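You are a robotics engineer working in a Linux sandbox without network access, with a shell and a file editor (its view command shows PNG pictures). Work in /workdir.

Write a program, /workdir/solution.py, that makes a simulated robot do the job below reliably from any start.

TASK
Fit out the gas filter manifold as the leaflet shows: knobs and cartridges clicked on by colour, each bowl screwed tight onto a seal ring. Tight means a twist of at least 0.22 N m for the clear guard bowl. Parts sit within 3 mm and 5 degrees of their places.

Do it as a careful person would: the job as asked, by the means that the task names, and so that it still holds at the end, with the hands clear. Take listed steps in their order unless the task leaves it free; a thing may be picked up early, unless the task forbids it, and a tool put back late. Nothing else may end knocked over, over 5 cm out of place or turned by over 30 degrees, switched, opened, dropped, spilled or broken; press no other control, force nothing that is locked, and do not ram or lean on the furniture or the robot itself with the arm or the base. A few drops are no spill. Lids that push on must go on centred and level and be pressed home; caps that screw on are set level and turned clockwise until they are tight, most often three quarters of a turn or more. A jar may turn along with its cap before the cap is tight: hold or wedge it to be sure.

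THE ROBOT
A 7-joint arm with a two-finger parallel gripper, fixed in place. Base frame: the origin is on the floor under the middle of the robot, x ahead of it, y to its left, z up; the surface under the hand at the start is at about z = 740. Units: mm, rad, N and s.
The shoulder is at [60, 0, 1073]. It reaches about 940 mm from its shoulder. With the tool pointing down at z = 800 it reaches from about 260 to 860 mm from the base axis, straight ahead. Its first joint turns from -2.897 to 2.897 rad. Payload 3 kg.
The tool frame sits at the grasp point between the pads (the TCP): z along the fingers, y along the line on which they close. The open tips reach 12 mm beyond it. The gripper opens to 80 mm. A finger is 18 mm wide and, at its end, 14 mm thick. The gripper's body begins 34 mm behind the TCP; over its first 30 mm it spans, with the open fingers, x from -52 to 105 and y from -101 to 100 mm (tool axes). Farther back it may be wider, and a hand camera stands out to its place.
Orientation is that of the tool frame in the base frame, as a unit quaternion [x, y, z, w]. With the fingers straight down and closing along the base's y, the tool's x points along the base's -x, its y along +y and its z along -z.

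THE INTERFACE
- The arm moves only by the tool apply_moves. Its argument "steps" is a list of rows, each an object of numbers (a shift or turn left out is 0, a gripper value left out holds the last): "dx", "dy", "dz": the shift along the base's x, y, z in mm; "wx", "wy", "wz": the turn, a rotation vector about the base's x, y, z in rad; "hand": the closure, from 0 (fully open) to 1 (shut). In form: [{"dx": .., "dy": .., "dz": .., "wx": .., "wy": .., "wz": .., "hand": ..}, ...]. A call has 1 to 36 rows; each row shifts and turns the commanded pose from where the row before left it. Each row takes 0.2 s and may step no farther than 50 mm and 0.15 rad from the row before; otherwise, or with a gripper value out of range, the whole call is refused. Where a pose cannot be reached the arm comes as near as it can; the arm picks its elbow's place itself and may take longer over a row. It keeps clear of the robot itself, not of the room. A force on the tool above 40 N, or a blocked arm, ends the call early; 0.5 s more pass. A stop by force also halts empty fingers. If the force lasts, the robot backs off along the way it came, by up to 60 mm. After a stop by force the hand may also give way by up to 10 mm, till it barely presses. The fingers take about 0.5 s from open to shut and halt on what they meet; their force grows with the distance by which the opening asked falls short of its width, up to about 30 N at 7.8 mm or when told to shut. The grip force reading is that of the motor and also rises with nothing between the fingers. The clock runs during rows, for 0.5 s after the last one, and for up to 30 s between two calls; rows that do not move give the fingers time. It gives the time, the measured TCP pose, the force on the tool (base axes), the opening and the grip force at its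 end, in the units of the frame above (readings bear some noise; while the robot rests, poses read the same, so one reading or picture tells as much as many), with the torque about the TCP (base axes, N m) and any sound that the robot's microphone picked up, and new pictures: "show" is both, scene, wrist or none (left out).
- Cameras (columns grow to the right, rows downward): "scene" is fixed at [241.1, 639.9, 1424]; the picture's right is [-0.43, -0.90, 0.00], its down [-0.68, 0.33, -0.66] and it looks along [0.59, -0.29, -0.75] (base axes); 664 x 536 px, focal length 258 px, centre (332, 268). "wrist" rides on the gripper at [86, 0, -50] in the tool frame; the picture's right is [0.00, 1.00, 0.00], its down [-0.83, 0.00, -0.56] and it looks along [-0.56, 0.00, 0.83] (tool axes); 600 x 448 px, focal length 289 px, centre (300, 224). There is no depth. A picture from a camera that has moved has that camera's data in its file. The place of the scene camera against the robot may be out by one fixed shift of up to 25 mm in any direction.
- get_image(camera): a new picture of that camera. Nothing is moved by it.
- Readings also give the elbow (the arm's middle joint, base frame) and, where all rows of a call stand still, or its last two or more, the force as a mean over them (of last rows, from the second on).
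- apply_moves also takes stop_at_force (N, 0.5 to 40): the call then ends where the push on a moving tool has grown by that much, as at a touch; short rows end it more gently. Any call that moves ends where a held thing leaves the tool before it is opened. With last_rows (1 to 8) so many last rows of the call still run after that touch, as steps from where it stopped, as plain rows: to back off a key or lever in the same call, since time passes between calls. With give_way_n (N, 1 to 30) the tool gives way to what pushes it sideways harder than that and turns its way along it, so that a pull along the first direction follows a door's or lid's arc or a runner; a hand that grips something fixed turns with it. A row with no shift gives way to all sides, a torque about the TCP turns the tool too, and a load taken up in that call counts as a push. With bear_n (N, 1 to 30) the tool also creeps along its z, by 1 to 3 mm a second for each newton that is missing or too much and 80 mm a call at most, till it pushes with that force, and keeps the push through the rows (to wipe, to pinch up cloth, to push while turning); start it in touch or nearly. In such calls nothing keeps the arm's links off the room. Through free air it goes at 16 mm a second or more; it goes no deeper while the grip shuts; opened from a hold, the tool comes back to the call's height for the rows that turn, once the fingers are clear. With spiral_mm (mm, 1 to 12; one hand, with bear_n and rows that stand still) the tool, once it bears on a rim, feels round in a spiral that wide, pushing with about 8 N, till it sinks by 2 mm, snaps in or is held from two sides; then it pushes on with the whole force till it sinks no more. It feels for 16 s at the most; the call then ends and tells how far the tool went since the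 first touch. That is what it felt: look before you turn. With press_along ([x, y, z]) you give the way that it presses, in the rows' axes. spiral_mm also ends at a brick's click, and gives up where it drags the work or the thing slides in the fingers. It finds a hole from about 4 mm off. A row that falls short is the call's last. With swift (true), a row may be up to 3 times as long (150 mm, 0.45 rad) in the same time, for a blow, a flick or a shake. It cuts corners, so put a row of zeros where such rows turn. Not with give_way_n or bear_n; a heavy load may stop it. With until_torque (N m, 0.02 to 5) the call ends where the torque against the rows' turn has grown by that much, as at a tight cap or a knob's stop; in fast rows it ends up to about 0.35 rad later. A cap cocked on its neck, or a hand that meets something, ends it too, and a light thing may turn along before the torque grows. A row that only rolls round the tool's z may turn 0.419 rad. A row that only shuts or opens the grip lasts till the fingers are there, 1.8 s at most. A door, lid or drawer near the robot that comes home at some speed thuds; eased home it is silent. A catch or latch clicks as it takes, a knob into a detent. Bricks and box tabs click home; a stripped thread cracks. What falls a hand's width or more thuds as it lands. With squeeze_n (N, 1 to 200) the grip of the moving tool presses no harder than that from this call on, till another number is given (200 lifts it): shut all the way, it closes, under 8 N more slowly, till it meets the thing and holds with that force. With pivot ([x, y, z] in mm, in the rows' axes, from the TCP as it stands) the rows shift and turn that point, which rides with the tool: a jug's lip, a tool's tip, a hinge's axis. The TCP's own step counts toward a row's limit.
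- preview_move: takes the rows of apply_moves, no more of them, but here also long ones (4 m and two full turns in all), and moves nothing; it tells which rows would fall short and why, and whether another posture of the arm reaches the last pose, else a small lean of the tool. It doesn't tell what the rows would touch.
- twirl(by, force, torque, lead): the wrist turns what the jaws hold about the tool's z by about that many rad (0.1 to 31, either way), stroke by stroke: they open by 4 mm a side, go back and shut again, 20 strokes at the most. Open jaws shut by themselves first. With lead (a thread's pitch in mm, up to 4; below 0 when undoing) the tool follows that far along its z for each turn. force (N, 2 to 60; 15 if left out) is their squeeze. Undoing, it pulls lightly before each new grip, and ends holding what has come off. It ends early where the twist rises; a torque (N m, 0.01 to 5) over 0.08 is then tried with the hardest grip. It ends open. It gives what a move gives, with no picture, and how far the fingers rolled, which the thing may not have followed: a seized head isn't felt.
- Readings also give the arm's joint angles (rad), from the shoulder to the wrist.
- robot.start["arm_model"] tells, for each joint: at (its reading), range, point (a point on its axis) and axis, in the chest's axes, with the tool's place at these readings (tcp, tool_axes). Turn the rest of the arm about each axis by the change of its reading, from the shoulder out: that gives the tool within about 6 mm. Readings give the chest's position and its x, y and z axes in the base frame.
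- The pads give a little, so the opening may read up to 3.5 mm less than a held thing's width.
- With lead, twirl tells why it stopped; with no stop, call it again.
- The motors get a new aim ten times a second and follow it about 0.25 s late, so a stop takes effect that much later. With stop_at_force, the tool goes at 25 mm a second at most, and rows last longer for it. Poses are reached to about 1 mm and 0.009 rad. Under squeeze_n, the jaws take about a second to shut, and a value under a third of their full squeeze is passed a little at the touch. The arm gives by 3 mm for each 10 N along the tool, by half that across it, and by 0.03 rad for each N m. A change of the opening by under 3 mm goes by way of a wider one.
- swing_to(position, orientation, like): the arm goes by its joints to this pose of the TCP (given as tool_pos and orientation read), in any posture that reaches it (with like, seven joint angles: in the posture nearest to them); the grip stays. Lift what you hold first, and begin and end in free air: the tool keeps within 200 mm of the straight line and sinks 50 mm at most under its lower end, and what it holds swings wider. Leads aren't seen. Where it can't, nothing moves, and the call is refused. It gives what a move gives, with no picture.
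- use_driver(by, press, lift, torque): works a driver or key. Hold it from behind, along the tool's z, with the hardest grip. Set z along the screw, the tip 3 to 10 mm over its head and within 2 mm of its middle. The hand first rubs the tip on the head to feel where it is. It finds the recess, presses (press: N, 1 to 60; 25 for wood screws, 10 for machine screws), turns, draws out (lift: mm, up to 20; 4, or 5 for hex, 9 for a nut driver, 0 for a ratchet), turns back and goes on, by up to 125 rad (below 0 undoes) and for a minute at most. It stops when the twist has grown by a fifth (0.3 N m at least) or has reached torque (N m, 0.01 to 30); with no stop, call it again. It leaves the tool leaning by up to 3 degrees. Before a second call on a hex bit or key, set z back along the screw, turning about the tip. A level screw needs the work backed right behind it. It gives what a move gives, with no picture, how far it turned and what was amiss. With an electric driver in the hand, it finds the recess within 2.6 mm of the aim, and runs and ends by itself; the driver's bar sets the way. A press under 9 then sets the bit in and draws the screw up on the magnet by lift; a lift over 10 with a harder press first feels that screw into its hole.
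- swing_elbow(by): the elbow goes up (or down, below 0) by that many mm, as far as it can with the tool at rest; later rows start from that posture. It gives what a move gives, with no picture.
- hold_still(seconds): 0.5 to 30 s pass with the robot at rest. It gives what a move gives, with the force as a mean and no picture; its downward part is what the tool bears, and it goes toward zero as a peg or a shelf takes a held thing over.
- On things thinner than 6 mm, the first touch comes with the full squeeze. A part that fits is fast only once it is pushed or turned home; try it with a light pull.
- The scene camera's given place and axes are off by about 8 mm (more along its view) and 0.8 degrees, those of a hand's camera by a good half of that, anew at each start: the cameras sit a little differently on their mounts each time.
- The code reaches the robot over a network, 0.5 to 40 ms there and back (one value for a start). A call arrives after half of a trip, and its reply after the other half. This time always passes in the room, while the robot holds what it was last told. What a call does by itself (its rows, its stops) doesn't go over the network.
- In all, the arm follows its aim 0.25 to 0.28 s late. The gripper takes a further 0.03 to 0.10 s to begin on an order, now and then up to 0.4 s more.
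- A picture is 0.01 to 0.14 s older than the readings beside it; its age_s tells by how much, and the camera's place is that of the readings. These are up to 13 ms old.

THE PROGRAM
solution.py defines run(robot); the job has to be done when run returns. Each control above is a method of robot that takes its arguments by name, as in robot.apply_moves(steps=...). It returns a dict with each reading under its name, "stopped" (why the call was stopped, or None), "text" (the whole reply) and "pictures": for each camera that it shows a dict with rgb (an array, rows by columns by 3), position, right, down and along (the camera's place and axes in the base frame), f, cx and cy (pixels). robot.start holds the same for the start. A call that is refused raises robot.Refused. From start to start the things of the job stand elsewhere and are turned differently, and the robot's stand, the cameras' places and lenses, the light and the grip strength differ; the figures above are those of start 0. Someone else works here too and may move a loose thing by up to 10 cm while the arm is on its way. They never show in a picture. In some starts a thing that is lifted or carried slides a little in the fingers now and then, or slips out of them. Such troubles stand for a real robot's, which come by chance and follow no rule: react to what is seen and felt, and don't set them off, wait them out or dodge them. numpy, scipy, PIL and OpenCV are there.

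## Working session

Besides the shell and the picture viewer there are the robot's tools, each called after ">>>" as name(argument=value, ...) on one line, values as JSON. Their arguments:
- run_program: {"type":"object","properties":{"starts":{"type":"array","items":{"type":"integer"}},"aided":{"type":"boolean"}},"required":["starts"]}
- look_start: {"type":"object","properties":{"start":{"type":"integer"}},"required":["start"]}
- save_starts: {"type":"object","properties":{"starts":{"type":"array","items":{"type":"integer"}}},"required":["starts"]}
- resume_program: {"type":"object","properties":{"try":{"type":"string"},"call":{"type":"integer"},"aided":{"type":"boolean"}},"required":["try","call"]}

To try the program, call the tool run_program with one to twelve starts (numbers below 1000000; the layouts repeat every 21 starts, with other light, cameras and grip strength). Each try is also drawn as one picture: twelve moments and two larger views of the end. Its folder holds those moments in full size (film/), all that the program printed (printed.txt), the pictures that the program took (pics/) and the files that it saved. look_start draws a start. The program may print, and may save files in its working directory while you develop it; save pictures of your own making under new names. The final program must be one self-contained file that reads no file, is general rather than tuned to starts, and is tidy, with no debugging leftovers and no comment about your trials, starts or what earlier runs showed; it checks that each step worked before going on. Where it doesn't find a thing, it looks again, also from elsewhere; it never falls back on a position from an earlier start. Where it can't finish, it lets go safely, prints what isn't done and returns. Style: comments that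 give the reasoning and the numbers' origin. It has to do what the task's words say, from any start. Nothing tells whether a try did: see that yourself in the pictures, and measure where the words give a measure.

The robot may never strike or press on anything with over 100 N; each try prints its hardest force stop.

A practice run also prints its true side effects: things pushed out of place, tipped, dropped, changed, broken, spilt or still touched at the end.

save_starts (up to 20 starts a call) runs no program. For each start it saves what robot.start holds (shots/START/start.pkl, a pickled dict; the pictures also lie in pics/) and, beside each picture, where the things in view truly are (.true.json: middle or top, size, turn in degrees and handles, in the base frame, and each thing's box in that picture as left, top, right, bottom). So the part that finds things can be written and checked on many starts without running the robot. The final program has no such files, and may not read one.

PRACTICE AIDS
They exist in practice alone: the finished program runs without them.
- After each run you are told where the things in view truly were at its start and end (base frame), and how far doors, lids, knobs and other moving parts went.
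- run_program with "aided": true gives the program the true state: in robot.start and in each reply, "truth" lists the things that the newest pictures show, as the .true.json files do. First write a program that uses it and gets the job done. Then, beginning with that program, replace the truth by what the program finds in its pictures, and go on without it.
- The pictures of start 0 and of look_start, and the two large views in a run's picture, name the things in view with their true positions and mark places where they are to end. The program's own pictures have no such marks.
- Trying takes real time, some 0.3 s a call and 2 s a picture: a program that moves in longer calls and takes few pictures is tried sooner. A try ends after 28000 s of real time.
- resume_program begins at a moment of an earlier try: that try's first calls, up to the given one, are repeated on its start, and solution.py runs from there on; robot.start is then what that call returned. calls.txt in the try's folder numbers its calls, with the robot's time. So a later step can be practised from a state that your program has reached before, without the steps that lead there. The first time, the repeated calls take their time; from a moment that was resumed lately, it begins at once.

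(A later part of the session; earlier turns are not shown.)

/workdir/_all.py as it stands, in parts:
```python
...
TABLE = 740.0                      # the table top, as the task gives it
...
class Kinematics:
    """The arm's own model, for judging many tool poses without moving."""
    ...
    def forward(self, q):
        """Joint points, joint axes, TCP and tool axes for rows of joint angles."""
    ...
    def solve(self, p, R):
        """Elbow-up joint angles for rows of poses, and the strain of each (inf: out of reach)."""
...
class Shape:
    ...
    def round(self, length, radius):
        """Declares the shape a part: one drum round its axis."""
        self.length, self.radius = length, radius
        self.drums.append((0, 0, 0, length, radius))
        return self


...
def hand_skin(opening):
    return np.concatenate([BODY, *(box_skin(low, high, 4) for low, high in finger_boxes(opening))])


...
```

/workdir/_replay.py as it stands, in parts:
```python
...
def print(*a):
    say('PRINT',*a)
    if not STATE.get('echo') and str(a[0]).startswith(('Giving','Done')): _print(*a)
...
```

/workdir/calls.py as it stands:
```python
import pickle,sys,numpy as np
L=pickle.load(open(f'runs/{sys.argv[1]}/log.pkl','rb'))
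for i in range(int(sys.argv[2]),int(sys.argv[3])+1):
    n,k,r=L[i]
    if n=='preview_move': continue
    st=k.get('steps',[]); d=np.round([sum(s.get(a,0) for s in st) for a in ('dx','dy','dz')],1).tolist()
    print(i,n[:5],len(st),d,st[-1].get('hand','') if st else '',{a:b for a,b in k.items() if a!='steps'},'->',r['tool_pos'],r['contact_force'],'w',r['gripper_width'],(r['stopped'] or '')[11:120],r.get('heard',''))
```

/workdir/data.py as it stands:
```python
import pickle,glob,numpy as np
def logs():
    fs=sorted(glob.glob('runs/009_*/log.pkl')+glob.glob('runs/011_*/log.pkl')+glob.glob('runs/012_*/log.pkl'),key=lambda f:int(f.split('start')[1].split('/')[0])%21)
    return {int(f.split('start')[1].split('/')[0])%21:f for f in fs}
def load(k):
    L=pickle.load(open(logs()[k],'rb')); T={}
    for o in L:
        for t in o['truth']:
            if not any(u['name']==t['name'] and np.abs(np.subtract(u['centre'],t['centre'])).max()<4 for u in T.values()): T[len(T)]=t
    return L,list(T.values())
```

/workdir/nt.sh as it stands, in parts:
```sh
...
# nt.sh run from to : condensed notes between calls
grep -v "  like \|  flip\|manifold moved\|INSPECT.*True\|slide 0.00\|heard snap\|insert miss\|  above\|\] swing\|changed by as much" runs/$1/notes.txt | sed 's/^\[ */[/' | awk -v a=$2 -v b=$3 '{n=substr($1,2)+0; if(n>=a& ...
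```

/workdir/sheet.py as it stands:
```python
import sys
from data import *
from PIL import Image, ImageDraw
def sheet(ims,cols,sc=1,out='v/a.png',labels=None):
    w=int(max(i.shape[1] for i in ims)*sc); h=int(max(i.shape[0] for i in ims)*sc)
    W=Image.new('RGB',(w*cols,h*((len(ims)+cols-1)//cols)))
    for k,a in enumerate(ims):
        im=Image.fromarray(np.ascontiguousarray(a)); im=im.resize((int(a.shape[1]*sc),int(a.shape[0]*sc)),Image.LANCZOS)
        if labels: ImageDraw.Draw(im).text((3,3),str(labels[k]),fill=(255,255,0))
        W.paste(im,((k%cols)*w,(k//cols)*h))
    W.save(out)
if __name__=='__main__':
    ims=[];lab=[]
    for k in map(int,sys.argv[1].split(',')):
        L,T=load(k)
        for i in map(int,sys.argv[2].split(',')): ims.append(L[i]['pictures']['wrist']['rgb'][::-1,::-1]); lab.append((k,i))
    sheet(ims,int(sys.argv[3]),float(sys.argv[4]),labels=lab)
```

>>> run_program(starts=[182,184,187,190,174,173,188,177], aided=true)

```text
start 182: the program ran to its end; ended at 412 s after 278 calls; force stops 0; side effects: none; picture: runs/040_start182/film.png
truly, at the start (base frame, mm): black seal ring middle [68.0, 666.0, 760.0], turned -44.0 degrees; black seal ring middle [121.0, 614.0, 760.0], turned -44.0 degrees; black seal ring middle [174.0, 562.0, 760.0], turned -44.0 degrees; blue valve knob middle [567.0, 195.0, 758.0], turned 107.0 degrees; blue oil cartridge middle [648.0, 311.0, 787.0], turned -13.0 degrees; clear guard bowl middle [158.0, 820.0, 799.0], turned 9.0 degrees; orange valve knob middle [478.0, 171.0, 748.0], turned -26.0 degrees; orange water cartridge middle [700.0, 174.0, 797.0], turned -60.0 degrees; clear guard bowl middle [230.0, 720.0, 799.0], turned -67.0 degrees; green valve knob middle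 [569.0, 107.0, 758.0], turned -155.0 degrees; green oxygen cartridge middle [535.0, 279.0, 797.0], turned -86.0 degrees; clear guard bowl middle [228.0, 609.0, 809.0], turned -172.0 degrees; cartridge board middle [584.0, 204.0, 749.0], turned -47.0 degrees
truly, at the end (base frame, mm): black seal ring middle [68.0, 666.0, 760.0], turned -44.0 degrees; black seal ring middle [121.0, 614.0, 760.0], turned -44.0 degrees; black seal ring middle [174.0, 562.0, 760.0], turned -44.0 degrees; blue valve knob middle [567.0, 195.0, 758.0], turned 107.0 degrees; blue oil cartridge middle [648.0, 311.0, 787.0], turned -13.0 degrees; clear guard bowl middle [158.0, 820.0, 799.0], turned 9.0 degrees; orange water cartridge middle [700.0, 174.0, 797.0], turned -60.0 degrees; clear guard bowl middle [230.0, 720.0, 799.0], turned -67.0 degrees; green valve knob middle [569.0, 107.0, 758.0], turned -155.0 degrees; green oxygen cartridge middle [547.0, 491.0, 753.0], turned 99.0 degrees; clear guard bowl middle [282.0, 384.0, 762.0], turned 40.0 degrees; filter manifold middle [389.0, 474.0, 764.0], turned -45.0 degrees; cartridge board middle [584.0, 204.0, 749.0], turned -47.0 degrees; bowl board middle [147.0, 641.0, 751.0], turned -44.0 degrees

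start 184: the program ran to its end; ended at 278 s after 174 calls; force stops 0; side effects: none; picture: runs/040_start184/film.png
truly, at the start (base frame, mm): black seal ring middle [515.0, 524.0, 760.0], turned -84.0 degrees; black seal ring middle [523.0, 451.0, 760.0], turned -84.0 degrees; blue valve knob middle [549.0, -56.0, 758.0], turned 78.0 degrees; blue oil cartridge middle [708.0, -90.0, 787.0], turned 52.0 degrees; clear guard bowl middle [716.0, 557.0, 799.0], turned -157.0 degrees; orange valve knob middle [483.0, -2.0, 758.0], turned 131.0 degrees; orange water cartridge middle [688.0, -214.0, 787.0], turned -36.0 degrees; clear guard bowl middle [686.0, 490.0, 799.0], turned -172.0 degrees; green valve knob middle [520.0, -199.0, 758.0], turned 65.0 degrees; green oxygen cartridge middle [701.0, 5.0, 787.0], turned -103.0 degrees; clear guard bowl middle [607.0, 460.0, 809.0], turned -84.0 degrees; filter manifold middle [610.0, 210.0, 764.0], turned -90.0 degrees; cartridge board middle [544.0, -103.0, 749.0], turned -84.0 degrees
truly, at the end (base frame, mm): blue oil cartridge middle [708.0, -90.0, 787.0], turned 52.0 degrees; orange water cartridge middle [688.0, -214.0, 787.0], turned -36.0 degrees; green valve knob middle [520.0, -199.0, 758.0], turned 65.0 degrees; green oxygen cartridge middle [459.0, 302.0, 753.0], turned 30.0 degrees; clear guard bowl middle [455.0, -309.0, 761.0], turned 55.0 degrees; cartridge board middle [544.0, -103.0, 749.0], turned -84.0 degrees; collector board middle [650.0, -250.0, 566.0], turned -90.0 degrees

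start 187: the program ran to its end; ended at 306 s after 201 calls; force stops 0; side effects: none; picture: runs/040_start187/film.png
truly, at the start (base frame, mm): black seal ring middle [40.0, 707.0, 760.0], turned -44.0 degrees; black seal ring middle [93.0, 655.0, 760.0], turned -44.0 degrees; blue valve knob middle [482.0, 313.0, 758.0], turned 10.0 degrees; blue oil cartridge middle [597.0, 361.0, 753.0], turned 133.0 degrees; clear guard bowl middle [146.0, 844.0, 799.0], turned -172.0 degrees; orange valve knob middle [394.0, 294.0, 758.0], turned -15.0 degrees; orange water cartridge middle [667.0, 231.0, 787.0], turned 46.0 degrees; clear guard bowl middle [90.0, 745.0, 809.0], turned 139.0 degrees; green valve knob middle [480.0, 193.0, 758.0], turned 115.0 degrees; green oxygen cartridge middle [554.0, 433.0, 787.0], turned -123.0 degrees; clear guard bowl middle [250.0, 778.0, 761.0], turned -47.0 degrees; filter manifold middle [318.0, 544.0, 764.0], turned -45.0 degrees; bowl board middle [67.0, 734.0, 751.0], turned -44.0 degrees
truly, at the end (base frame, mm): black seal ring middle [93.0, 655.0, 760.0], turned -44.0 degrees; blue valve knob middle [482.0, 313.0, 758.0], turned 10.0 degrees; blue oil cartridge middle [597.0, 361.0, 753.0], turned 133.0 degrees; clear guard bowl middle [146.0, 844.0, 799.0], turned -172.0 degrees; orange valve knob middle [394.0, 294.0, 758.0], turned -15.0 degrees; orange water cartridge middle [647.0, 578.0, 753.0], turned 48.0 degrees; clear guard bowl middle [159.0, 489.0, 799.0], turned 64.0 degrees; green valve knob middle [480.0, 193.0, 758.0], turned 115.0 degrees; green oxygen cartridge middle [554.0, 433.0, 787.0], turned -123.0 degrees; clear guard bowl middle [250.0, 778.0, 761.0], turned -47.0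 degrees; filter manifold middle [318.0, 544.0, 764.0], turned -45.0 degrees; bowl board middle [67.0, 734.0, 751.0], turned -44.0 degrees; cartridge board middle [491.0, 270.0, 749.0], turned -50.0 degrees

start 190: the program ran to its end; ended at 385 s after 238 calls; force stops 0; side effects: none; picture: runs/040_start190/film.png
truly, at the start (base frame, mm): black seal ring middle [470.0, 592.0, 760.0], turned -93.0 degrees; black seal ring middle [466.0, 518.0, 760.0], turned -93.0 degrees; black seal ring middle [462.0, 444.0, 760.0], turned -93.0 degrees; blue valve knob middle [482.0, -100.0, 758.0], turned -90.0 degrees; blue oil cartridge middle [528.0, -75.0, 797.0], turned 35.0 degrees; clear guard bowl middle [545.0, 571.0, 809.0], turned 23.0 degrees; orange valve knob middle [478.0, 4.0, 758.0], turned 25.0 degrees; orange water cartridge middle [528.0, -246.0, 787.0], turned 114.0 degrees; clear guard bowl middle [635.0, 466.0, 799.0], turned 5.0 degrees; green valve knob middle [440.0, -156.0, 758.0], turned -173.0 degrees; green oxygen cartridge middle [665.0, -58.0, 787.0], turned -44.0 degrees; clear guard bowl middle [545.0, 440.0, 809.0], turned -93.0 degrees; filter manifold middle [560.0, 210.0, 764.0], turned -90.0 degrees; bowl board middle [504.0, 516.0, 751.0], turned -93.0 degrees
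truly, at the end (base frame, mm): black seal ring middle [470.0, 592.0, 760.0], turned -93.0 degrees; black seal ring middle [466.0, 518.0, 760.0], turned -93.0 degrees; black seal ring middle [462.0, 444.0, 760.0], turned -93.0 degrees; blue valve knob middle [482.0, -100.0, 758.0], turned -90.0 degrees; blue oil cartridge middle [408.0, 316.0, 753.0], turned -150.0 degrees; clear guard bowl middle [545.0, 571.0, 809.0], turned 23.0 degrees; orange valve knob middle [478.0, 4.0, 758.0], turned 25.0 degrees; orange water cartridge middle [528.0, -246.0, 787.0], turned 114.0 degrees; clear guard bowl middle [635.0, 466.0, 799.0], turned 5.0 degrees; green valve knob middle [409.0, 175.0, 748.0], turned -161.0 degrees; green oxygen cartridge middle [665.0, -58.0, 787.0], turned -44.0 degrees; clear guard bowl middle [545.0, 440.0, 809.0], turned -93.0 degrees; filter manifold middle [560.0, 210.0, 764.0], turned -90.0 degrees; cartridge board middle [520.0, -100.0, 749.0], turned -90.0 degrees; bowl board middle [504.0, 516.0, 751.0], turned -93.0 degrees

start 174: the program ran to its end; ended at 297 s after 209 calls; force stops 0; side effects: none; picture: runs/040_start174/film.png
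truly, at the start (base frame, mm): black seal ring middle [515.0, 646.0, 760.0], turned -86.0 degrees; black seal ring middle [520.0, 572.0, 760.0], turned -86.0 degrees; black seal ring middle [525.0, 498.0, 760.0], turned -86.0 degrees; blue valve knob middle [532.0, -50.0, 758.0], turned -90.0 degrees; blue oil cartridge middle [610.0, -32.0, 797.0], turned -59.0 degrees; clear guard bowl middle [689.0, 607.0, 799.0], turned 149.0 degrees; orange valve knob middle [465.0, 28.0, 752.0], turned -89.0 degrees; orange water cartridge middle [600.0, -220.0, 787.0], turned -59.0 degrees; clear guard bowl middle [604.0, 578.0, 809.0], turned -86.0 degrees; green valve knob middle [564.0, -118.0, 758.0], turned 83.0 degrees; green oxygen cartridge middle [682.0, -2.0, 787.0], turned 43.0 degrees; clear guard bowl middle [683.0, 476.0, 799.0], turned -131.0 degrees; cartridge board middle [570.0, -50.0, 749.0], turned -90.0 degrees; filter manifold middle [610.0, 260.0, 764.0], turned -90.0 degrees
truly, at the end (base frame, mm): black seal ring middle [515.0, 646.0, 760.0], turned -86.0 degrees; black seal ring middle [520.0, 572.0, 760.0], turned -86.0 degrees; black seal ring middle [525.0, 498.0, 760.0], turned -86.0 degrees; blue valve knob middle [532.0, -50.0, 758.0], turned -90.0 degrees; blue oil cartridge middle [845.0, 177.0, 753.0], turned -179.0 degrees; clear guard bowl middle [689.0, 607.0, 799.0], turned 149.0 degrees; orange valve knob middle [465.0, 28.0, 752.0], turned -89.0 degrees; orange water cartridge middle [600.0, -220.0, 787.0], turned -59.0 degrees; clear guard bowl middle [604.0, 578.0, 809.0], turned -86.0 degrees; green valve knob middle [564.0, -118.0, 758.0], turned 83.0 degrees; green oxygen cartridge middle [682.0, -2.0, 787.0], turned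 43.0 degrees; clear guard bowl middle [458.0, 372.0, 799.0], turned -177.0 degrees; filter manifold middle [610.0, 260.0, 764.0], turned -90.0 degrees; bowl board middle [558.0, 574.0, 751.0], turned -86.0 degrees

start 173: the program ran to its end; ended at 342 s after 220 calls; force stops 0; side effects: none; picture: runs/040_start173/film.png
truly, at the start (base frame, mm): black seal ring middle [127.0, 593.0, 760.0], turned -44.0 degrees; blue valve knob middle [488.0, 213.0, 758.0], turned -23.0 degrees; blue oil cartridge middle [641.0, 341.0, 787.0], turned -107.0 degrees; clear guard bowl middle [-12.0, 812.0, 761.0], turned -129.0 degrees; orange valve knob middle [429.0, 225.0, 748.0], turned 114.0 degrees; orange water cartridge middle [698.0, 310.0, 787.0], turned 11.0 degrees; clear guard bowl middle [179.0, 825.0, 799.0], turned 105.0 degrees; green valve knob middle [651.0, 123.0, 748.0], turned 132.0 degrees; green oxygen cartridge middle [582.0, 414.0, 753.0], turned 133.0 degrees; clear guard bowl middle [234.0, 747.0, 799.0], turned -108.0 degrees; filter manifold middle [354.0, 509.0, 764.0], turned -45.0 degrees; bowl board middle [100.0, 671.0, 751.0], turned -44.0 degrees
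truly, at the end (base frame, mm): black seal ring middle [20.0, 696.0, 760.0], turned -44.0 degrees; black seal ring middle [73.0, 644.0, 760.0], turned -44.0 degrees; black seal ring middle [127.0, 593.0, 760.0], turned -44.0 degrees; blue valve knob middle [488.0, 213.0, 758.0], turned -23.0 degrees; blue oil cartridge middle [548.0, 601.0, 753.0], turned -143.0 degrees; clear guard bowl middle [-12.0, 812.0, 761.0], turned -129.0 degrees; orange valve knob middle [184.0, 464.0, 748.0], turned 32.0 degrees; orange water cartridge middle [698.0, 310.0, 787.0], turned 11.0 degrees; clear guard bowl middle [179.0, 825.0, 799.0], turned 105.0 degrees; green valve knob middle [651.0, 123.0, 748.0], turned 132.0 degrees; green oxygen cartridge middle [582.0, 414.0, 753.0], turned 133.0 degrees; filter manifold middle [354.0, 509.0, 764.0], turned -45.0 degrees; bowl board middle [100.0, 671.0, 751.0], turned -44.0 degrees; cartridge board middle [526.0, 267.0, 749.0], turned -50.0 degrees
truly, parts that move: white sample mailer front wall turns from 90 (shut) to 0 (open) degrees: 0 at the start, 0 to 0 on the way, 0 at the end

start 188: the program ran to its end; ended at 309 s after 189 calls; force stops 0; side effects: none; picture: runs/040_start188/film.png
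truly, at the start (base frame, mm): black seal ring middle [504.0, 605.0, 760.0], turned -79.0 degrees; black seal ring middle [518.0, 533.0, 760.0], turned -79.0 degrees; black seal ring middle [532.0, 460.0, 760.0], turned -79.0 degrees; blue valve knob middle [593.0, -77.0, 758.0], turned 66.0 degrees; blue oil cartridge middle [686.0, -71.0, 787.0], turned 149.0 degrees; clear guard bowl middle [708.0, 615.0, 799.0], turned -44.0 degrees; orange valve knob middle [552.0, -30.0, 758.0], turned 56.0 degrees; orange water cartridge middle [692.0, -140.0, 787.0], turned -166.0 degrees; clear guard bowl middle [588.0, 527.0, 809.0], turned 162.0 degrees; green valve knob middle [583.0, -242.0, 748.0], turned 109.0 degrees; green oxygen cartridge middle [669.0, -5.0, 787.0], turned -6.0 degrees; clear guard bowl middle [712.0, 398.0, 799.0], turned -178.0 degrees; bowl board middle [555.0, 540.0, 751.0], turned -79.0 degrees
truly, at the end (base frame, mm): blue valve knob middle [593.0, -77.0, 758.0], turned 66.0 degrees; blue oil cartridge middle [686.0, -71.0, 787.0], turned 149.0 degrees; clear guard bowl middle [708.0, 615.0, 799.0], turned -44.0 degrees; orange valve knob middle [552.0, -30.0, 758.0], turned 56.0 degrees; orange water cartridge middle [692.0, -140.0, 787.0], turned -166.0 degrees; clear guard bowl middle [463.0, -296.0, 762.0], turned -119.0 degrees; green valve knob middle [583.0, -242.0, 748.0], turned 109.0 degrees; green oxygen cartridge middle [442.0, 210.0, 753.0], turned 180.0 degrees; clear guard bowl middle [712.0, 398.0, 799.0], turned -178.0 degrees; cartridge board middle [566.0, -96.0, 749.0], turned -92.0 degrees

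start 177: the program ran to its end; ended at 363 s after 232 calls; force stops 0; side effects: none; picture: runs/040_start177/film.png
truly, at the start (base frame, mm): black seal ring middle [531.0, 604.0, 760.0], turned -90.0 degrees; black seal ring middle [531.0, 530.0, 760.0], turned -90.0 degrees; black seal ring middle [531.0, 456.0, 760.0], turned -90.0 degrees; blue valve knob middle [490.0, -122.0, 758.0], turned -92.0 degrees; blue oil cartridge middle [640.0, -98.0, 797.0], turned -3.0 degrees; clear guard bowl middle [674.0, 666.0, 799.0], turned 47.0 degrees; orange valve knob middle [474.0, -24.0, 753.0], turned 49.0 degrees; orange water cartridge middle [625.0, -234.0, 787.0], turned 137.0 degrees; clear guard bowl middle [685.0, 511.0, 799.0], turned 79.0 degrees; green valve knob middle [571.0, -236.0, 748.0], turned -66.0 degrees; green oxygen cartridge middle [648.0, -45.0, 797.0], turned -79.0 degrees; clear guard bowl middle [618.0, 488.0, 809.0], turned -96.0 degrees; cartridge board middle [570.0, -100.0, 749.0], turned -90.0 degrees; filter manifold middle [610.0, 210.0, 764.0], turned -90.0 degrees
truly, at the end (base frame, mm): black seal ring middle [531.0, 604.0, 760.0], turned -90.0 degrees; black seal ring middle [531.0, 530.0, 760.0], turned -90.0 degrees; black seal ring middle [531.0, 456.0, 760.0], turned -90.0 degrees; blue valve knob middle [490.0, -122.0, 758.0], turned -92.0 degrees; clear guard bowl middle [674.0, 666.0, 799.0], turned 47.0 degrees; orange valve knob middle [474.0, -24.0, 753.0], turned 49.0 degrees; orange water cartridge middle [625.0, -234.0, 787.0], turned 137.0 degrees; clear guard bowl middle [685.0, 511.0, 799.0], turned 79.0 degrees; green valve knob middle [571.0, -236.0, 748.0], turned -66.0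 degrees; green oxygen cartridge middle [648.0, -45.0, 797.0], turned -79.0 degrees; clear guard bowl middle [460.0, 294.0, 799.0], turned 131.0 degrees; filter manifold middle [610.0, 210.0, 764.0], turned -90.0 degrees; bowl board middle [569.0, 530.0, 751.0], turned -90.0 degrees; cartridge board middle [570.0, -100.0, 749.0], turned -90.0 degrees
```

```bash
cd /workdir; for s in 182 184 187 190 174 173 188 177; do echo == $s; grep -v "like\|names\|flip\|held\|calib\|swing\|short row\|left out\|SURVEY\|gripped\|HUNT" runs/040_start$s/notes.txt | sed 's/the force on the tool changed by as much as was aske\?//; s/apply_moves stopped //' | cut -c1-150; done
```

```text
== 182
[  55     61] STROKE green cartridge behind 13.49 z 35.20 lean 0.50 len 80.00
[  55     61] PICK green cartridge [-36.0, -241.0, 57.0] slant 15 skew 0.00 [0.0, 0.0, 82.0] [0.0, 0.0, 3.0] R550 out0.1 sd-0.2 roll-1.1
[  68     91] GOAL lay [266.0, -193.0, 47.0] 0
[  76    105] stop in row 14:  [0.8, 0.6, 0.1] z 825.40
[  83    120] TEST green cartridge gap wanted 17.26
[ 106    141]  found green cartridge [217.0, -147.0, 12.0] False err [0.3, -0.6, -1.1] tilt 90.30 / 90 missing 0
[ 106    141] GAP green cartridge 58.76 axis 0.03 err [0.3, -0.6, -1.1] tilt 90.30 / 90
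[ 106    141] STROKE green cartridge behind 21.69 z 26.47 lean 0.30 len 50.00
[ 131    180]  found green cartridge [171.0, -152.0, 12.0] False err [0.9, -0.0, -0.8] tilt 89.10 / 90 missing 0
[ 131    180] GAP green cartridge 105.88 axis 0.03 err [0.9, -0.0, -0.8] tilt 89.10 / 90
[ 131    180] PICK green cartridge [171.0, -152.0, 12.0] slant -75 skew 0.68 [0.0, 0.0, 71.8] [0.0, 0.0, 3.0] R736 out0.2 sd-0.1 roll-0.7
[ 140    201] GOAL lay [-151.0, -59.0, 13.0] 90
[ 143    208] GOAL lay [-151.0, -59.0, 13.0] 90
[ 175    249]  found green cartridge [124.0, -100.0, 14.0] False err [-0.1, 0.5, 0.7] tilt 88.40 / 90 missing 0
[ 175    249] PRINT Not done: the knob at the green station.
[ 175    249] PRINT Not done: the knob at the orange station.
[ 175    249] PRINT Not done: the knob at the blue station.
[ 175    249] PRINT Not done: the ring at the green station.
[ 175    249] PRINT Not done: the ring at the orange station.
[ 175    249] PRINT Not done: the ring at the blue station.
[ 175    249] PRINT Not done: the cartridge at the green station.
[ 175    249] PRINT Not done: the cartridge at the orange station.
[ 175    249] PRINT Not done: the cartridge at the blue station.
[ 175    249] PRINT Not done: the bowl at the green station.
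[ 175    249] PRINT Not done: the bowl at the orange station.
[ 175    249] PRINT Not done: the bowl at the blue station.
[ 175    249] STROKE bowl behind 29.02 z 38.02 lean 0.60 len 50.00
[ 175    249] PICK bowl [-18.0, 210.0, 69.0] slant 15 skew 0.00 [0.0, 0.0, 108.0] [0.0, 0.0, 2.0] R632 out0.2 sd-0.2 roll-0.8
[ 186    267] GOAL lay [243.0, -107.0, 59.0] 0
[ 193    283] stop in row 15:  [0.1, -0.1, 0.4] z 850.70
[ 200    298] TEST bowl gap wanted 29.59
[ 230    327]  found bowl [258.0, -175.0, 23.0] False err [0.8, 0.8, 1.4] tilt 92.30 / 91 missing 0
[ 230    327] GAP bowl 22.40 axis 0.11 err [0.8, 0.8, 1.4] tilt 92.30 / 91
[ 230    327] STROKE bowl behind 21.57 z 51.89 lean 0.50 len 50.00
[ 253    364]  found bowl [218.0, -184.0, 23.0] False err [1.2, 0.7, 0.6] tilt 91.50 / 91 missing 0
[ 253    364] GAP bowl 62.76 axis 0.13 err [1.2, 0.7, 0.6] tilt 91.50 / 91
[ 253    364] PICK bowl [218.0, -184.0, 23.0] slant 105 skew -0.34 [0.0, 0.0, 7.0] [0.0, 0.0, 9.5] R770 out0.5 sd-0.1 roll-1.0
[ 265    387] GOAL lay [-151.0, 12.0, 22.0] 90
[ 276    410] stop in row 13:  [0.0, 0.2, 0.2] z 772.80
[ 278    412] RECOVERED bowl strokes 1
[ 278    412] END real 459.88
== 184
[  45     48] STROKE green cartridge behind 11.95 z 35.36 lean 0.60 len 50.00
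[  45     48] PICK green cartridge [91.0, -205.0, 47.0] slant 15 skew 0.00 [0.0, 0.0, 82.0] [0.0, 0.0, 3.0] R640 out0.2 sd0.2 roll0.8
[  54     75] GOAL lay [262.0, -126.0, 47.0] 0
[  61     86] stop in row 14:  [0.5, -0.9, -0.2] z 824.70
[  68    102] TEST green cartridge gap wanted 21.99
[  96    131]  found green cartridge [22.0, -203.0, 13.0] False err [-0.5, 1.0, 0.0] tilt 91.20 / 90 missing 0
[  96    131] GAP green cartridge 266.79 axis -0.02 err [-0.5, 1.0, 0.0] tilt 91.20 / 90
[  96    131] PICK green cartridge [22.0, -203.0, 13.0] slant 75 skew 0.00 [0.0, 0.0, 20.0] [0.0, 0.0, 3.0] R571 out-0.0 sd0.3 roll-1.6
[ 106    150] GOAL lay [-151.0, 91.0, 13.0] 90
[ 114    168] stop in row 12:  [0.1, -0.3, 0.2] z 757.40
[ 116    170] RECOVERED green cartridge strokes 0
[ 116    170] STROKE bowl behind 29.02 z 38.02 lean 0.60 len 80.00
[ 116    170] PICK bowl [-3.0, 250.0, 69.0] slant 15 skew 0.00 [0.0, 0.0, 108.0] [0.0, 0.0, 2.0] R714 out0.3 sd0.0 roll0.1
[ 126    188] GOAL lay [252.0, -40.0, 59.0] 0
[ 133    202] stop in row 9:  [0.7, -0.2, -0.2] z 857.60
[ 140    218] TEST bowl gap wanted 26.05
[ 155    233]  found bowl [238.0, 22.0, 22.0] False err [0.8, 0.7, 0.5] tilt 91.40 / 91 missing 0
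[ 155    233] GAP bowl 62.38 axis -0.23 err [0.8, 0.7, 0.5] tilt 91.40 / 91
[ 155    233] PICK bowl [238.0, 22.0, 22.0] slant 90 skew 0.00 [0.0, 0.0, 42.0] [0.0, 0.0, 9.5] R816 out0.4 sd-0.1 roll1.5
[ 164    252] GOAL lay [-155.0, -519.0, 22.0] 90
[ 172    276] stop in row 13:  [-0.7, -0.9, 0.3] z 771.70
[ 174    278] RECOVERED bowl strokes 0
[ 174    278] END real 357.66
== 187
[  45     47] STROKE orange cartridge behind 11.95 z 35.36 lean 0.60 len 50.00
[  45     47] PICK orange cartridge [26.0, -468.0, 47.0] slant 15 skew 0.00 [0.0, 0.0, 82.0] [0.0, 0.0, 3.0] R649 out0.2 sd0.2 roll0.7
[  57     77] GOAL lay [252.0, -139.0, 47.0] 0
[  65     93] stop in row 14:  [0.5, -0.2, -0.2] z 825.10
[  72    109] TEST orange cartridge gap wanted 21.83
[ 102    138]  found orange cartridge [236.0, -190.0, 13.0] False err [0.3, 0.5, 0.0] tilt 90.90 / 90 missing 0
[ 102    138] GAP orange cartridge 39.98 axis -0.07 err [0.3, 0.5, 0.0] tilt 90.90 / 90
[ 102    138] STROKE orange cartridge behind 20.21 z 28.03 lean 0.40 len 50.00
[ 125    174]  found orange cartridge [187.0, -190.0, 12.0] False err [0.3, -0.3, -0.7] tilt 89.90 / 90 missing 0
[ 125    174] GAP orange cartridge 87.58 axis -0.08 err [0.3, -0.3, -0.7] tilt 89.90 / 90
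[ 125    174] PICK orange cartridge [187.0, -190.0, 12.0] slant -135 skew 0.68 [0.0, 0.0, 7.0] [0.0, 0.0, 7.0] R753 out0.5 sd-0.6 roll2.3
[ 149    211]  found orange cartridge [259.0, -208.0, 13.0] False err [0.6, 0.0, -0.3] tilt 91.10 / 90 missing 0
[ 149    211] PRINT Trying again: the orange cartridge is not in the fingers.
[ 149    211] STROKE bowl behind 21.57 z 49.70 lean 0.50 len 50.00
[ 149    211] PICK bowl [-20.0, 304.0, 69.0] slant 15 skew 0.00 [0.0, 0.0, 108.0] [0.0, 0.0, 2.0] R746 out0.3 sd0.0 roll0.0
[ 160    230] GOAL lay [245.0, -146.0, 59.0] 0
[ 167    245] stop in row 8:  [-0.3, 0.3, -0.2] z 876.40
[ 193    288]  found bowl [180.0, -40.0, 241.0] False err [-0.1, 0.1, 0.6] tilt 16.80 / 16 missing 1
[ 193    288] PRINT Trying again: the hand touched something on its way down.
[ 193    288] GOAL stand [-151.0, 73.0, 59.0] 0
[ 199    303] stop in row 13:  [0.4, 0.0, 0.1] z 851.10
[ 201    306] PRINT Not done: the knob at the green station.
[ 201    306] PRINT Not done: the knob at the orange station.
[ 201    306] PRINT Not done: the knob at the blue station.
[ 201    306] PRINT Not done: the ring at the green station.
[ 201    306] PRINT Not done: the ring at the orange station.
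[ 201    306] PRINT Not done: the ring at the blue station.
[ 201    306] PRINT Not done: the cartridge at the green station.
[ 201    306] PRINT Not done: the cartridge at the orange station.
[ 201    306] PRINT Not done: the cartridge at the blue station.
[ 201    306] PRINT Not done: the bowl at the green station.
[ 201    306] PRINT Not done: the bowl at the orange station.
[ 201    306] PRINT Not done: the bowl at the blue station.
[ 201    306] END real 402.07
== 190
[  45     46] STROKE blue cartridge behind 12.59 z 38.42 lean 0.30 len 80.00
[  45     46] PICK blue cartridge [-28.0, -285.0, 57.0] slant 0 skew 0.00 [0.0, 0.0, 82.0] [0.0, 0.0, 3.0] R474 out0.0 sd0.0 roll-0.1
[  58     79] GOAL lay [219.0, -69.0, 47.0] 0
[  65     91] stop in row 7:  [-0.5, 0.7, -0.3] z 834.20
[  72    106] TEST blue cartridge gap wanted 18.66
[  85    120]  found blue cartridge [93.0, -149.0, 12.0] False err [-1.9, 1.7, -0.7] tilt 90.60 / 90 missing 0
[  85    120] GAP blue cartridge 157.97 axis 0.00 err [-1.9, 1.7, -0.7] tilt 90.60 / 90
[  85    120] PICK blue cartridge [93.0, -149.0, 12.0] slant 75 skew 0.00 [0.0, 0.0, 47.0] [0.0, 0.0, 7.0] R594 out-0.0 sd0.3 roll-1.5
[  96    143] GOAL lay [-153.0, 104.0, 13.0] 90
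[ 107    164] stop in row 14:  [0.3, 0.0, 0.0] z 763.30
[ 109    167] RECOVERED blue cartridge strokes 0
[ 109    167] STROKE green knob behind 14.59 z 34.11 lean 0.40 len 80.00
[ 109    167] PICK green knob [-116.0, -366.0, 18.0] slant 15 skew 0.00 [0.0, 0.0, 12.0] [0.0, 0.0, 6.5] R411 out-0.2 sd0.2 roll2.2
[ 123    189] GOAL lay [227.0, -124.0, 8.0] 0
[ 131    206] stop in row 16:  [0.1, 0.5, 0.7] z 758.10
[ 133    209] TEST green knob gap wanted 19.37
[ 152    232]  found green knob [228.0, -127.0, 8.0] True err [-0.0, 0.5, 0.5] tilt 0.00 / 0 missing 0
[ 152    232] GAP green knob 18.79 axis 0.00 err [-0.0, 0.5, 0.5] tilt 0.00 / 0
[ 152    232] STROKE green knob behind 9.19 z 31.17 lean 0.30 len 80.00
[ 176    272]  found green knob [224.0, -129.0, 8.0] True err [0.1, -0.2, 0.5] tilt 0.00 / 0 missing 0
[ 176    272] GAP green knob 23.18 axis 0.00 err [0.1, -0.2, 0.5] tilt 0.00 / 0
[ 176    272] STROKE green knob behind 12.32 z 30.16 lean 0.30 len 80.00
[ 196    308]  found green knob [224.0, -129.0, 8.0] True err [-0.0, -0.2, 0.5] tilt 0.00 / 0 missing 0
[ 196    308] GAP green knob 23.18 axis 0.00 err [-0.0, -0.2, 0.5] tilt 0.00 / 0
[ 196    308] STROKE green knob behind 12.32 z 30.16 lean 0.30 len 80.00
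[ 216    344]  found green knob [214.0, -128.0, 8.0] True err [-0.3, 0.5, 0.5] tilt 0.00 / 0 missing 0
[ 216    344] GAP green knob 32.76 axis 0.00 err [-0.3, 0.5, 0.5] tilt 0.00 / 0
[ 216    344] PICK green knob [214.0, -128.0, 8.0] slant 30 skew 0.00 [0.0, 0.0, 12.0] [0.0, 0.0, 6.5] R714 out0.5 sd0.1 roll0.2
[ 226    362] GOAL stand [-151.0, -36.0, 8.0] 0
[ 236    383] stop in row 13:  [0.0, 0.8, 1.2] z 757.90
[ 238    385] RECOVERED green knob strokes 3
[ 238    385] END real 456.12
== 174
[  45     46] STROKE blue cartridge behind 15.01 z 34.88 lean 0.40 len 80.00
[  45     46] PICK blue cartridge [-0.0, -292.0, 57.0] slant 15 skew 0.00 [0.0, 0.0, 82.0] [0.0, 0.0, 3.0] R551 out0.1 sd0.2 roll1.1
[  56     74] GOAL lay [241.0, -133.0, 47.0] 0
[  63     89] stop in row 14:  [-0.3, -0.5, 0.3] z 824.90
[  70    104] TEST blue cartridge gap wanted 22.55
[  84    118]  found blue cartridge [244.0, -84.0, 12.0] False err [0.8, 0.1, -0.5] tilt 90.20 / 90 missing 0
[  84    118] GAP blue cartridge 22.00 axis -0.08 err [0.8, 0.1, -0.5] tilt 90.20 / 90
[  84    118] STROKE blue cartridge behind 15.01 z 34.41 lean 0.40 len 80.00
[  93    138] stop in row 11:  [0.2, -0.7, 1.3] z 790.80
[ 110    155]  found blue cartridge [243.0, -84.0, 13.0] False err [0.6, -0.3, -0.2] tilt 90.40 / 90 missing 0
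[ 110    155] GAP blue cartridge 22.00 axis -0.08 err [0.6, -0.3, -0.2] tilt 90.40 / 90
[ 110    155] STROKE blue cartridge none
[ 125    172]  found blue cartridge [244.0, -84.0, 13.0] False err [0.8, -0.3, -0.3] tilt 89.90 / 90 missing 0
[ 125    172] GAP blue cartridge 22.00 axis -0.08 err [0.8, -0.3, -0.3] tilt 89.90 / 90
[ 125    172] STROKE blue cartridge none
[ 140    190]  found blue cartridge [244.0, -84.0, 12.0] False err [0.9, -0.3, -0.6] tilt 89.80 / 90 missing 0
[ 140    190] GAP blue cartridge 22.00 axis -0.08 err [0.9, -0.3, -0.6] tilt 89.80 / 90
[ 140    190] STROKE blue cartridge none
[ 155    208]  found blue cartridge [243.0, -84.0, 13.0] False err [0.6, -0.3, -0.4] tilt 90.20 / 90 missing 0
[ 155    208] GAP blue cartridge 22.00 axis -0.08 err [0.6, -0.3, -0.4] tilt 90.20 / 90
[ 155    208] STROKE blue cartridge none
[ 170    226]  found blue cartridge [244.0, -84.0, 12.0] False err [0.9, -0.2, -0.5] tilt 89.70 / 90 missing 0
[ 170    226] STROKE bowl behind 7.65 z 59.48 lean 0.60 len 80.00
[ 170    226] PICK bowl [74.0, 216.0, 59.0] slant 15 skew 0.00 [0.0, 0.0, 108.0] [0.0, 0.0, 2.0] R785 out0.3 sd-0.0 roll-0.1
[ 179    242] GOAL lay [235.0, -108.0, 59.0] 0
[ 185    254] stop in row 8:  [0.2, 0.6, 0.7] z 876.50
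[ 199    274]  found blue cartridge [244.0, -84.0, 12.0] False err [8.9, -0.2, -0.5] tilt 89.70 / 90 missing 0
[ 199    274] PRINT Trying again: the hand touched something on its way down.
[ 199    274] GOAL stand [-150.0, 110.0, 59.0] 0
[ 207    294] stop in row 16:  [-0.2, 0.4, 0.3] z 850.50
[ 209    297] PRINT Not done: the knob at the green station.
[ 209    297] PRINT Not done: the knob at the orange station.
[ 209    297] PRINT Not done: the knob at the blue station.
[ 209    297] PRINT Not done: the ring at the green station.
[ 209    297] PRINT Not done: the ring at the orange station.
[ 209    297] PRINT Not done: the ring at the blue station.
[ 209    297] PRINT Not done: the cartridge at the green station.
[ 209    297] PRINT Not done: the cartridge at the orange station.
[ 209    297] PRINT Not done: the cartridge at the blue station.
[ 209    297] PRINT Not done: the bowl at the green station.
[ 209    297] PRINT Not done: the bowl at the orange station.
[ 209    297] PRINT Not done: the bowl at the blue station.
[ 209    297] END real 360.51
== 173
[  45     47] STROKE blue cartridge behind 11.95 z 35.36 lean 0.60 len 80.00
[  45     47] PICK blue cartridge [85.0, -322.0, 48.0] slant 0 skew 0.00 [0.0, 0.0, 82.0] [0.0, 0.0, 3.0] R673 out0.0 sd0.0 roll-0.0
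[  55     74] GOAL lay [206.0, -108.0, 48.0] 0
[  62     87] stop in row 14:  [-0.2, 0.2, 0.1] z 824.50
[  69    102] TEST blue cartridge gap wanted 18.87
[  83    118]  found blue cartridge [208.0, -56.0, 13.0] False err [1.1, 0.3, -0.3] tilt 90.30 / 90 missing 0
[  83    118] GAP blue cartridge 27.18 axis -0.18 err [1.1, 0.3, -0.3] tilt 90.30 / 90
[  83    118] STROKE blue cartridge behind 17.15 z 28.24 lean 0.60 len 50.00
[ 105    159]  found blue cartridge [161.0, -55.0, 13.0] False err [-0.2, -0.2, -0.2] tilt 89.90 / 90 missing 0
[ 105    159] GAP blue cartridge 74.30 axis -0.18 err [-0.2, -0.2, -0.2] tilt 89.90 / 90
[ 105    159] PICK blue cartridge [161.0, -55.0, 13.0] slant -75 skew 0.68 [0.0, 0.0, 88.0] [0.0, 0.0, 3.0] R742 out0.1 sd-0.2 roll-1.0
[ 135    201]  found blue cartridge [203.0, -73.0, 13.0] False err [0.9, 0.2, -0.1] tilt 89.60 / 90 missing 0
[ 135    201] PRINT Trying again: the blue cartridge is not in the fingers.
[ 135    201] STROKE orange knob behind 9.19 z 38.98 lean 0.30 len 80.00
[ 135    201] STROKE orange knob behind 1.55 z 39.81 lean 0.80 len 80.00
[ 135    201] PICK orange knob [-147.0, -254.0, 9.0] slant 15 skew 0.00 [0.0, 0.0, 12.0] [0.0, 0.0, 9.0] R434 out-0.3 sd-0.1 roll3.4
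[ 146    222] GOAL lay [196.0, -188.0, 9.0] 0
[ 156    241] stop in row 13:  [-0.1, 0.4, 0.2] z 760.30
[ 158    244] TEST orange knob gap wanted 16.29
[ 172    258]  found orange knob [197.0, -187.0, 9.0] True err [0.3, 0.3, 0.5] tilt 0.00 / 0 missing 0
[ 172    258] GAP orange knob 14.00 axis 0.00 err [0.3, 0.3, 0.5] tilt 0.00 / 0
[ 172    258] STROKE orange knob behind 7.71 z 31.64 lean 0.40 len 80.00
[ 197    299]  found orange knob [182.0, -183.0, 9.0] True err [0.3, 0.6, 0.5] tilt 0.00 / 0 missing 0
[ 197    299] GAP orange knob 29.98 axis 0.00 err [0.3, 0.6, 0.5] tilt 0.00 / 0
[ 197    299] PICK orange knob [182.0, -183.0, 9.0] slant 30 skew 0.00 [0.0, 0.0, 10.0] [0.0, 0.0, 9.0] R745 out0.5 sd-0.0 roll-0.1
[ 208    319] GOAL stand [-151.0, 88.0, 9.0] 0
[ 220    342] RECOVERED orange knob strokes 1
[ 220    342] END real 385.02
== 188
[  45     46] STROKE green cartridge none
[  45     46] STROKE green cartridge none
[  45     46] STROKE green cartridge none
[  45     46] STROKE green cartridge behind 16.49 z 34.41 lean 0.30 len 50.00
[  45     46] PICK green cartridge [60.0, -215.0, 47.0] slant 0 skew 0.00 [0.0, 0.0, 82.0] [0.0, 0.0, 3.0] R609 out0.0 sd0.0 roll-0.3
[  58     78] GOAL lay [160.0, -110.0, 47.0] 0
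[  65     89] stop in row 14:  [0.0, -0.2, 0.6] z 824.60
[  72    104] TEST green cartridge gap wanted 22.11
[  86    119]  found green cartridge [163.0, -60.0, 13.0] False err [0.4, -0.4, -0.3] tilt 90.80 / 90 missing 0
[  86    119] GAP green cartridge 27.18 axis -0.09 err [0.4, -0.4, -0.3] tilt 90.80 / 90
[  86    119] STROKE green cartridge behind 16.49 z 34.42 lean 0.30 len 50.00
[ 108    156]  found green cartridge [114.0, -55.0, 13.0] False err [0.8, 0.1, -0.5] tilt 89.60 / 90 missing 0
[ 108    156] GAP green cartridge 78.30 axis -0.08 err [0.8, 0.1, -0.5] tilt 89.60 / 90
[ 108    156] PICK green cartridge [114.0, -55.0, 13.0] slant -90 skew 0.68 [0.0, 0.0, 88.0] [0.0, 0.0, 3.0] R696 out0.0 sd0.0 roll-1.2
[ 120    179] GOAL lay [-152.0, 12.0, 13.0] 90
[ 127    194] stop in row 11:  [-0.5, 0.0, 0.8] z 756.60
[ 129    197] RECOVERED green cartridge strokes 1
[ 129    197] STROKE bowl behind 23.09 z 49.38 lean 0.40 len 50.00
[ 129    197] PICK bowl [-23.0, 317.0, 69.0] slant 0 skew 0.00 [0.0, 0.0, 108.0] [0.0, 0.0, 2.0] R747 out0.0 sd0.0 roll0.0
[ 140    216] GOAL lay [162.0, -85.0, 59.0] 0
[ 148    234] stop in row 14:  [0.0, -1.4, 0.6] z 850.60
[ 155    250] TEST bowl gap wanted 25.58
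[ 169    265]  found bowl [117.0, 12.0, 23.0] False err [1.5, 0.6, 0.5] tilt 91.50 / 91 missing 0
[ 169    265] GAP bowl 87.48 axis 0.09 err [1.5, 0.6, 0.5] tilt 91.50 / 91
[ 169    265] PICK bowl [117.0, 12.0, 23.0] slant 75 skew 0.00 [0.0, 0.0, 108.0] [0.0, 0.0, 6.0] R733 out-0.2 sd-0.2 roll0.9
[ 179    284] GOAL lay [-146.0, -508.0, 22.0] 90
[ 187    307] stop in row 19:  [-0.6, 0.4, 0.0] z 766.20
[ 189    309] RECOVERED bowl strokes 0
[ 189    309] END real 374.21
== 177
[  42     44] STROKE blue cartridge none
[  42     44] STROKE blue cartridge none
[  42     44] STROKE blue cartridge behind 6.34 z 40.75 lean 0.50 len 25.00
[  42     44] PICK blue cartridge [29.0, -308.0, 58.0] slant 0 skew 0.00 [0.0, 0.0, 82.0] [0.0, 0.0, 3.0] R589 out0.0 sd0.0 roll-0.9
[  59     78] GOAL lay [161.0, -136.0, 48.0] 0
[  66     91] stop in row 15:  [0.3, 0.6, -0.4] z 824.90
[  73    107] TEST blue cartridge gap wanted 20.24
[  89    125]  found blue cartridge [172.0, -182.0, 13.0] False err [0.8, 0.9, -0.4] tilt 90.40 / 90 missing 0
[  89    125] GAP blue cartridge 17.18 axis 0.01 err [0.8, 0.9, -0.4] tilt 90.40 / 90
[  89    125] STROKE blue cartridge behind 12.59 z 38.32 lean 0.30 len 50.00
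[ 112    164]  found blue cartridge [165.0, -184.0, 12.0] False err [0.2, 0.4, -0.8] tilt 89.90 / 90 missing 0
[ 112    164] GAP blue cartridge 25.18 axis 0.01 err [0.2, 0.4, -0.8] tilt 89.90 / 90
[ 112    164] STROKE blue cartridge behind 16.49 z 33.65 lean 0.30 len 50.00
[ 135    202]  found blue cartridge [109.0, -195.0, 12.0] False err [0.4, 0.6, -0.6] tilt 90.20 / 90 missing 0
[ 135    202] GAP blue cartridge 83.09 axis 0.01 err [0.4, 0.6, -0.6] tilt 90.20 / 90
[ 135    202] STROKE blue cartridge none
[ 147    220]  found blue cartridge [109.0, -195.0, 13.0] False err [0.3, 0.9, -0.0] tilt 90.40 / 90 missing 0
[ 147    220] GAP blue cartridge 83.09 axis 0.01 err [0.3, 0.9, -0.0] tilt 90.40 / 90
[ 147    220] STROKE blue cartridge none
[ 159    238]  found blue cartridge [109.0, -195.0, 13.0] False err [0.4, 0.9, -0.3] tilt 90.20 / 90 missing 0
[ 159    238] GAP blue cartridge 83.09 axis 0.01 err [0.4, 0.9, -0.3] tilt 90.20 / 90
[ 159    238] STROKE blue cartridge none
[ 171    255]  found blue cartridge [109.0, -195.0, 13.0] False err [0.4, 0.8, -0.0] tilt 90.00 / 90 missing 0
[ 171    255] STROKE bowl behind 23.09 z 49.38 lean 0.40 len 25.00
[ 171    255] PICK bowl [9.0, 278.0, 70.0] slant 0 skew 0.00 [0.0, 0.0, 108.0] [0.0, 0.0, 2.0] R742 out0.0 sd0.0 roll0.1
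[ 183    275] GOAL lay [165.0, -181.0, 60.0] 0
[ 191    293] stop in row 14:  [0.9, 0.4, 0.5] z 851.40
[ 198    309] TEST bowl gap wanted 25.87
[ 211    323]  found bowl [112.0, -114.0, 22.0] False err [0.8, 0.1, -0.2] tilt 90.80 / 91 missing 0
[ 211    323] GAP bowl 63.12 axis -0.00 err [0.8, 0.1, -0.2] tilt 90.80 / 91
[ 211    323] PICK bowl [112.0, -114.0, 22.0] slant 53 skew -0.34 [0.0, 0.0, 94.5] [0.0, 0.0, 9.5] R668 out0.1 sd-0.6 roll2.0
[ 223    346] GOAL stand [-150.0, 90.0, 60.0] 0
[ 230    360] stop in row 14:  [0.6, -0.5, 1.0] z 846.20
[ 232    363] RECOVERED bowl strokes 0
[ 232    363] END real 414.99
```

```bash
cd /workdir && python3 calls.py 040_start174 88 96 2>&1 | cut -c1-250; python3 calls.py runs/040_start174 88 96 2>&1 | cut -c1-250 | tail -12; python3 - <<'E'
from lib import *
L=pickle.load(open('runs/040_start174/log.pkl','rb'))
K=Kinematics(L[0][2]); r=L[93][2]; p=np.array(r['tool_pos']); R=Rotation.from_quat(r['orientation']).as_matrix(); q=np.array(r['joint angles'])
print(p,R,q,K.solve(p[None],R[None]),r['ft_torque'],r['text'][:600])
T={t['name']:t for n,k,x in L if isinstance(x,dict) for t in x.get('truth') or []}
for k in T:
    if 'leaf' in k or 'tub' in k or 'shirt' in k: print(T[k])
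t=T['gas filter leaflet']; a=np.radians(t.get('turn',t.get('yaw',0))); n=np.array([-np.sin(a),np.cos(a),0]); foot=np.array(t['centre'])-96.5*n
pts=p+hand_skin(31)@R.T; d=(pts-foot)@n; pen=TABLE+2*d-pts[:,2]; print(n,pen.max(),hand_skin(31)[pen.argmax()])
J=K.forward(q[None])[0][0]; print([(round((j-foot)@n),round(j[2]-TABLE), round((j[2]-TABLE-2*(j-foot)@n)/5**.5)) for j in J[3:]])
E
grep -A12 "PICK green cartridge \[171" runs/040_start182/notes.txt | cut -c1-200; sed -n '/\[ 143/,/\[ 175/p' runs/040_start182/notes.txt | head -20 | cut -c1-200
```

```text
88 apply 8 [11.6, -16.2, 0.0]  {'stop_at_force': 8} -> [866.4, 181.9, 941.6] [0.3, -0.4, -0.3] w 30.9  
89 apply 3 [1.9, -3.7, 1.7]  {'stop_at_force': 8} -> [868.4, 178.2, 942.6] [0.8, 0.0, -0.2] w 30.9  
90 apply 2 [0.3, -0.7, 0.9]  {'stop_at_force': 8} -> [868.9, 177.3, 943.5] [0.2, 0.2, -1.1] w 30.9  
91 apply 28 [0.0, 0.0, -139.1]  {'stop_at_force': 4} -> [867.8, 178.4, 805.1] [-0.5, 0.2, 0.5] w 30.9  
92 apply 2 [0.8, -0.9, 0.0]  {'stop_at_force': 8} -> [868.7, 177.0, 804.6] [0.7, -0.5, -0.4] w 30.9  
93 apply 16 [0.0, 0.0, -30.2]  {'stop_at_force': 4} -> [870.1, 177.1, 790.8] [0.2, -0.7, 1.3] w 30.9 row 11: the force on the tool changed by as much as was asked; the commanded pose now lies on the row's line, 
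94 apply 6 [0.0, 0.0, 45.0]  {} -> [869.9, 176.3, 835.1] [0.5, -0.6, -0.7] w 30.9  
96 apply 4 [0.0, -0.0, 127.5]  {} -> [869.4, 176.8, 960.8] [-0.2, 0.0, -0.5] w 30.9  
Traceback (most recent call last):
  File "/workdir/calls.py", line 2, in <module>
    L=pickle.load(open(f'runs/{sys.argv[1]}/log.pkl','rb'))
                  ~~~~^^^^^^^^^^^^^^^^^^^^^^^^^^^^^^^^^^^^
FileNotFoundError: [Errno 2] No such file or directory: 'runs/runs/040_start174/log.pkl'
[870.1 177.1 790.8] [[-0.72  0.58  0.38]
 [ 0.64  0.77  0.06]
 [-0.26  0.29 -0.92]] [ 0.35  1.15 -0.19  1.13  0.25  0.49  0.79] (array([[ 0.23,  1.14, -0.01,  1.13, -0.03,  0.48,  0.93]]), array([0.])) [0.02, -0.02, 0.02] t: 138.1
tool_pos: [870.1, 177.1, 790.8]
orientation: [0.329, 0.924, 0.094, 0.172]
contact_force: [0.2, -0.7, 1.3]
ft_torque: [0.02, -0.02, 0.02]
gripper_width: 30.9
gripper_force: 0.0
joint angles: [0.349, 1.148, -0.192, 1.127, 0.253, 0.492, 0.787]
elbow: [366.5, 94.6, 1127.7]
joints allow a turn about the tool's z of: [1.571, -4.887]
chest position: [-0.2, -0.1, 1073.1]
chest axes: [[1.0, 0.0, 0.0], [0.0, 1.0, 0.0], [0.0, 0.0, 1.0]]
stopped in row 11: the force on the tool changed by as much as was asked; the commanded pose now lies on the row's line, as far along as the tool got
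{'name': 'gas filter leaflet', 'centre': [960.0, 56.0, 873.0], 'size': [420.0, 193.0, 265.0], 'yaw': -93.0, 'tilt': 0, 'foot_top_z': [740.0, 1005.0]}
{'name': 'teal t-shirt', 'centre': [1008.0, 441.0, 794.0], 'corners': [[898.0, 406.0, 759.0], [1102.0, 362.0, 809.0], [1123.0, 518.0, 757.0], [909.0, 512.0, 756.0]], 'top_z': 891.0}
{'name': 'white laundry tub', 'centre': [1010.0, 430.0, 777.0], 'size': [230.0, 280.0, 75.0], 'yaw': -90.0, 'tilt': 0, 'foot_top_z': [740.0, 815.0]}
[ 1.   -0.05  0.  ] 17.872523665796848 [-28. 106. -30.]
[(-497, 389, 619), (-158, 208, 234), (-158, 208, 234), (-37, 143, 97)]
[ 131    180] PICK green cartridge [171.0, -152.0, 12.0] slant -75 skew 0.68 [0.0, 0.0, 71.8] [0.0, 0.0, 3.0] R736 out0.2 sd-0.1 roll-0.7
[ 135    189]   like green cartridge 0.81 err [0.9, -0.2, -0.6] tilt 88.90 / 90
[ 135    189]   flip cartridge 1 home 0.81 short 0.59 err [0.9, -0.2, -0.6] tilt 88.90 / 90
[ 137    195]   like green cartridge 0.78 err [0.9, -0.3, -0.5] tilt 88.90 / 90
[ 140    201]  gripped w 24.80 grip [-69.5, 0.0, 21.2]
[ 140    201] GOAL lay [-151.0, -59.0, 13.0] 90
[ 143    208] stop apply_moves stopped in row 13: the held thing left the tool; the commanded pose is [1.1, 0.0, 0.4] z 821.80
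[ 143    208] PRINT Trying again: the arm was stopped on its way (stopped in row 13: the held thing left the tool; the commanded pose is now the measured one).
[ 143    208] GOAL lay [-151.0, -59.0, 13.0] 90
[ 147    216] swing
[ 149    218] HUNT [-151.0, -58.0, 50.0] ['green cartridge']
[ 154    227] swing
[ 173    247] swing
[ 143    208] stop apply_moves stopped in row 13: the held thing left the tool; the commanded pose is [1.1, 0.0, 0.4] z 821.80
[ 143    208] PRINT Trying again: the arm was stopped on its way (stopped in row 13: the held thing left the tool; the commanded pose is now the measured one).
[ 143    208] GOAL lay [-151.0, -59.0, 13.0] 90
[ 147    216] swing
[ 149    218] HUNT [-151.0, -58.0, 50.0] ['green cartridge']
[ 154    227] swing
[ 173    247] swing
[ 175    249]   like green cartridge 0.79 err [-0.1, 0.5, 0.7] tilt 88.40 / 90
```

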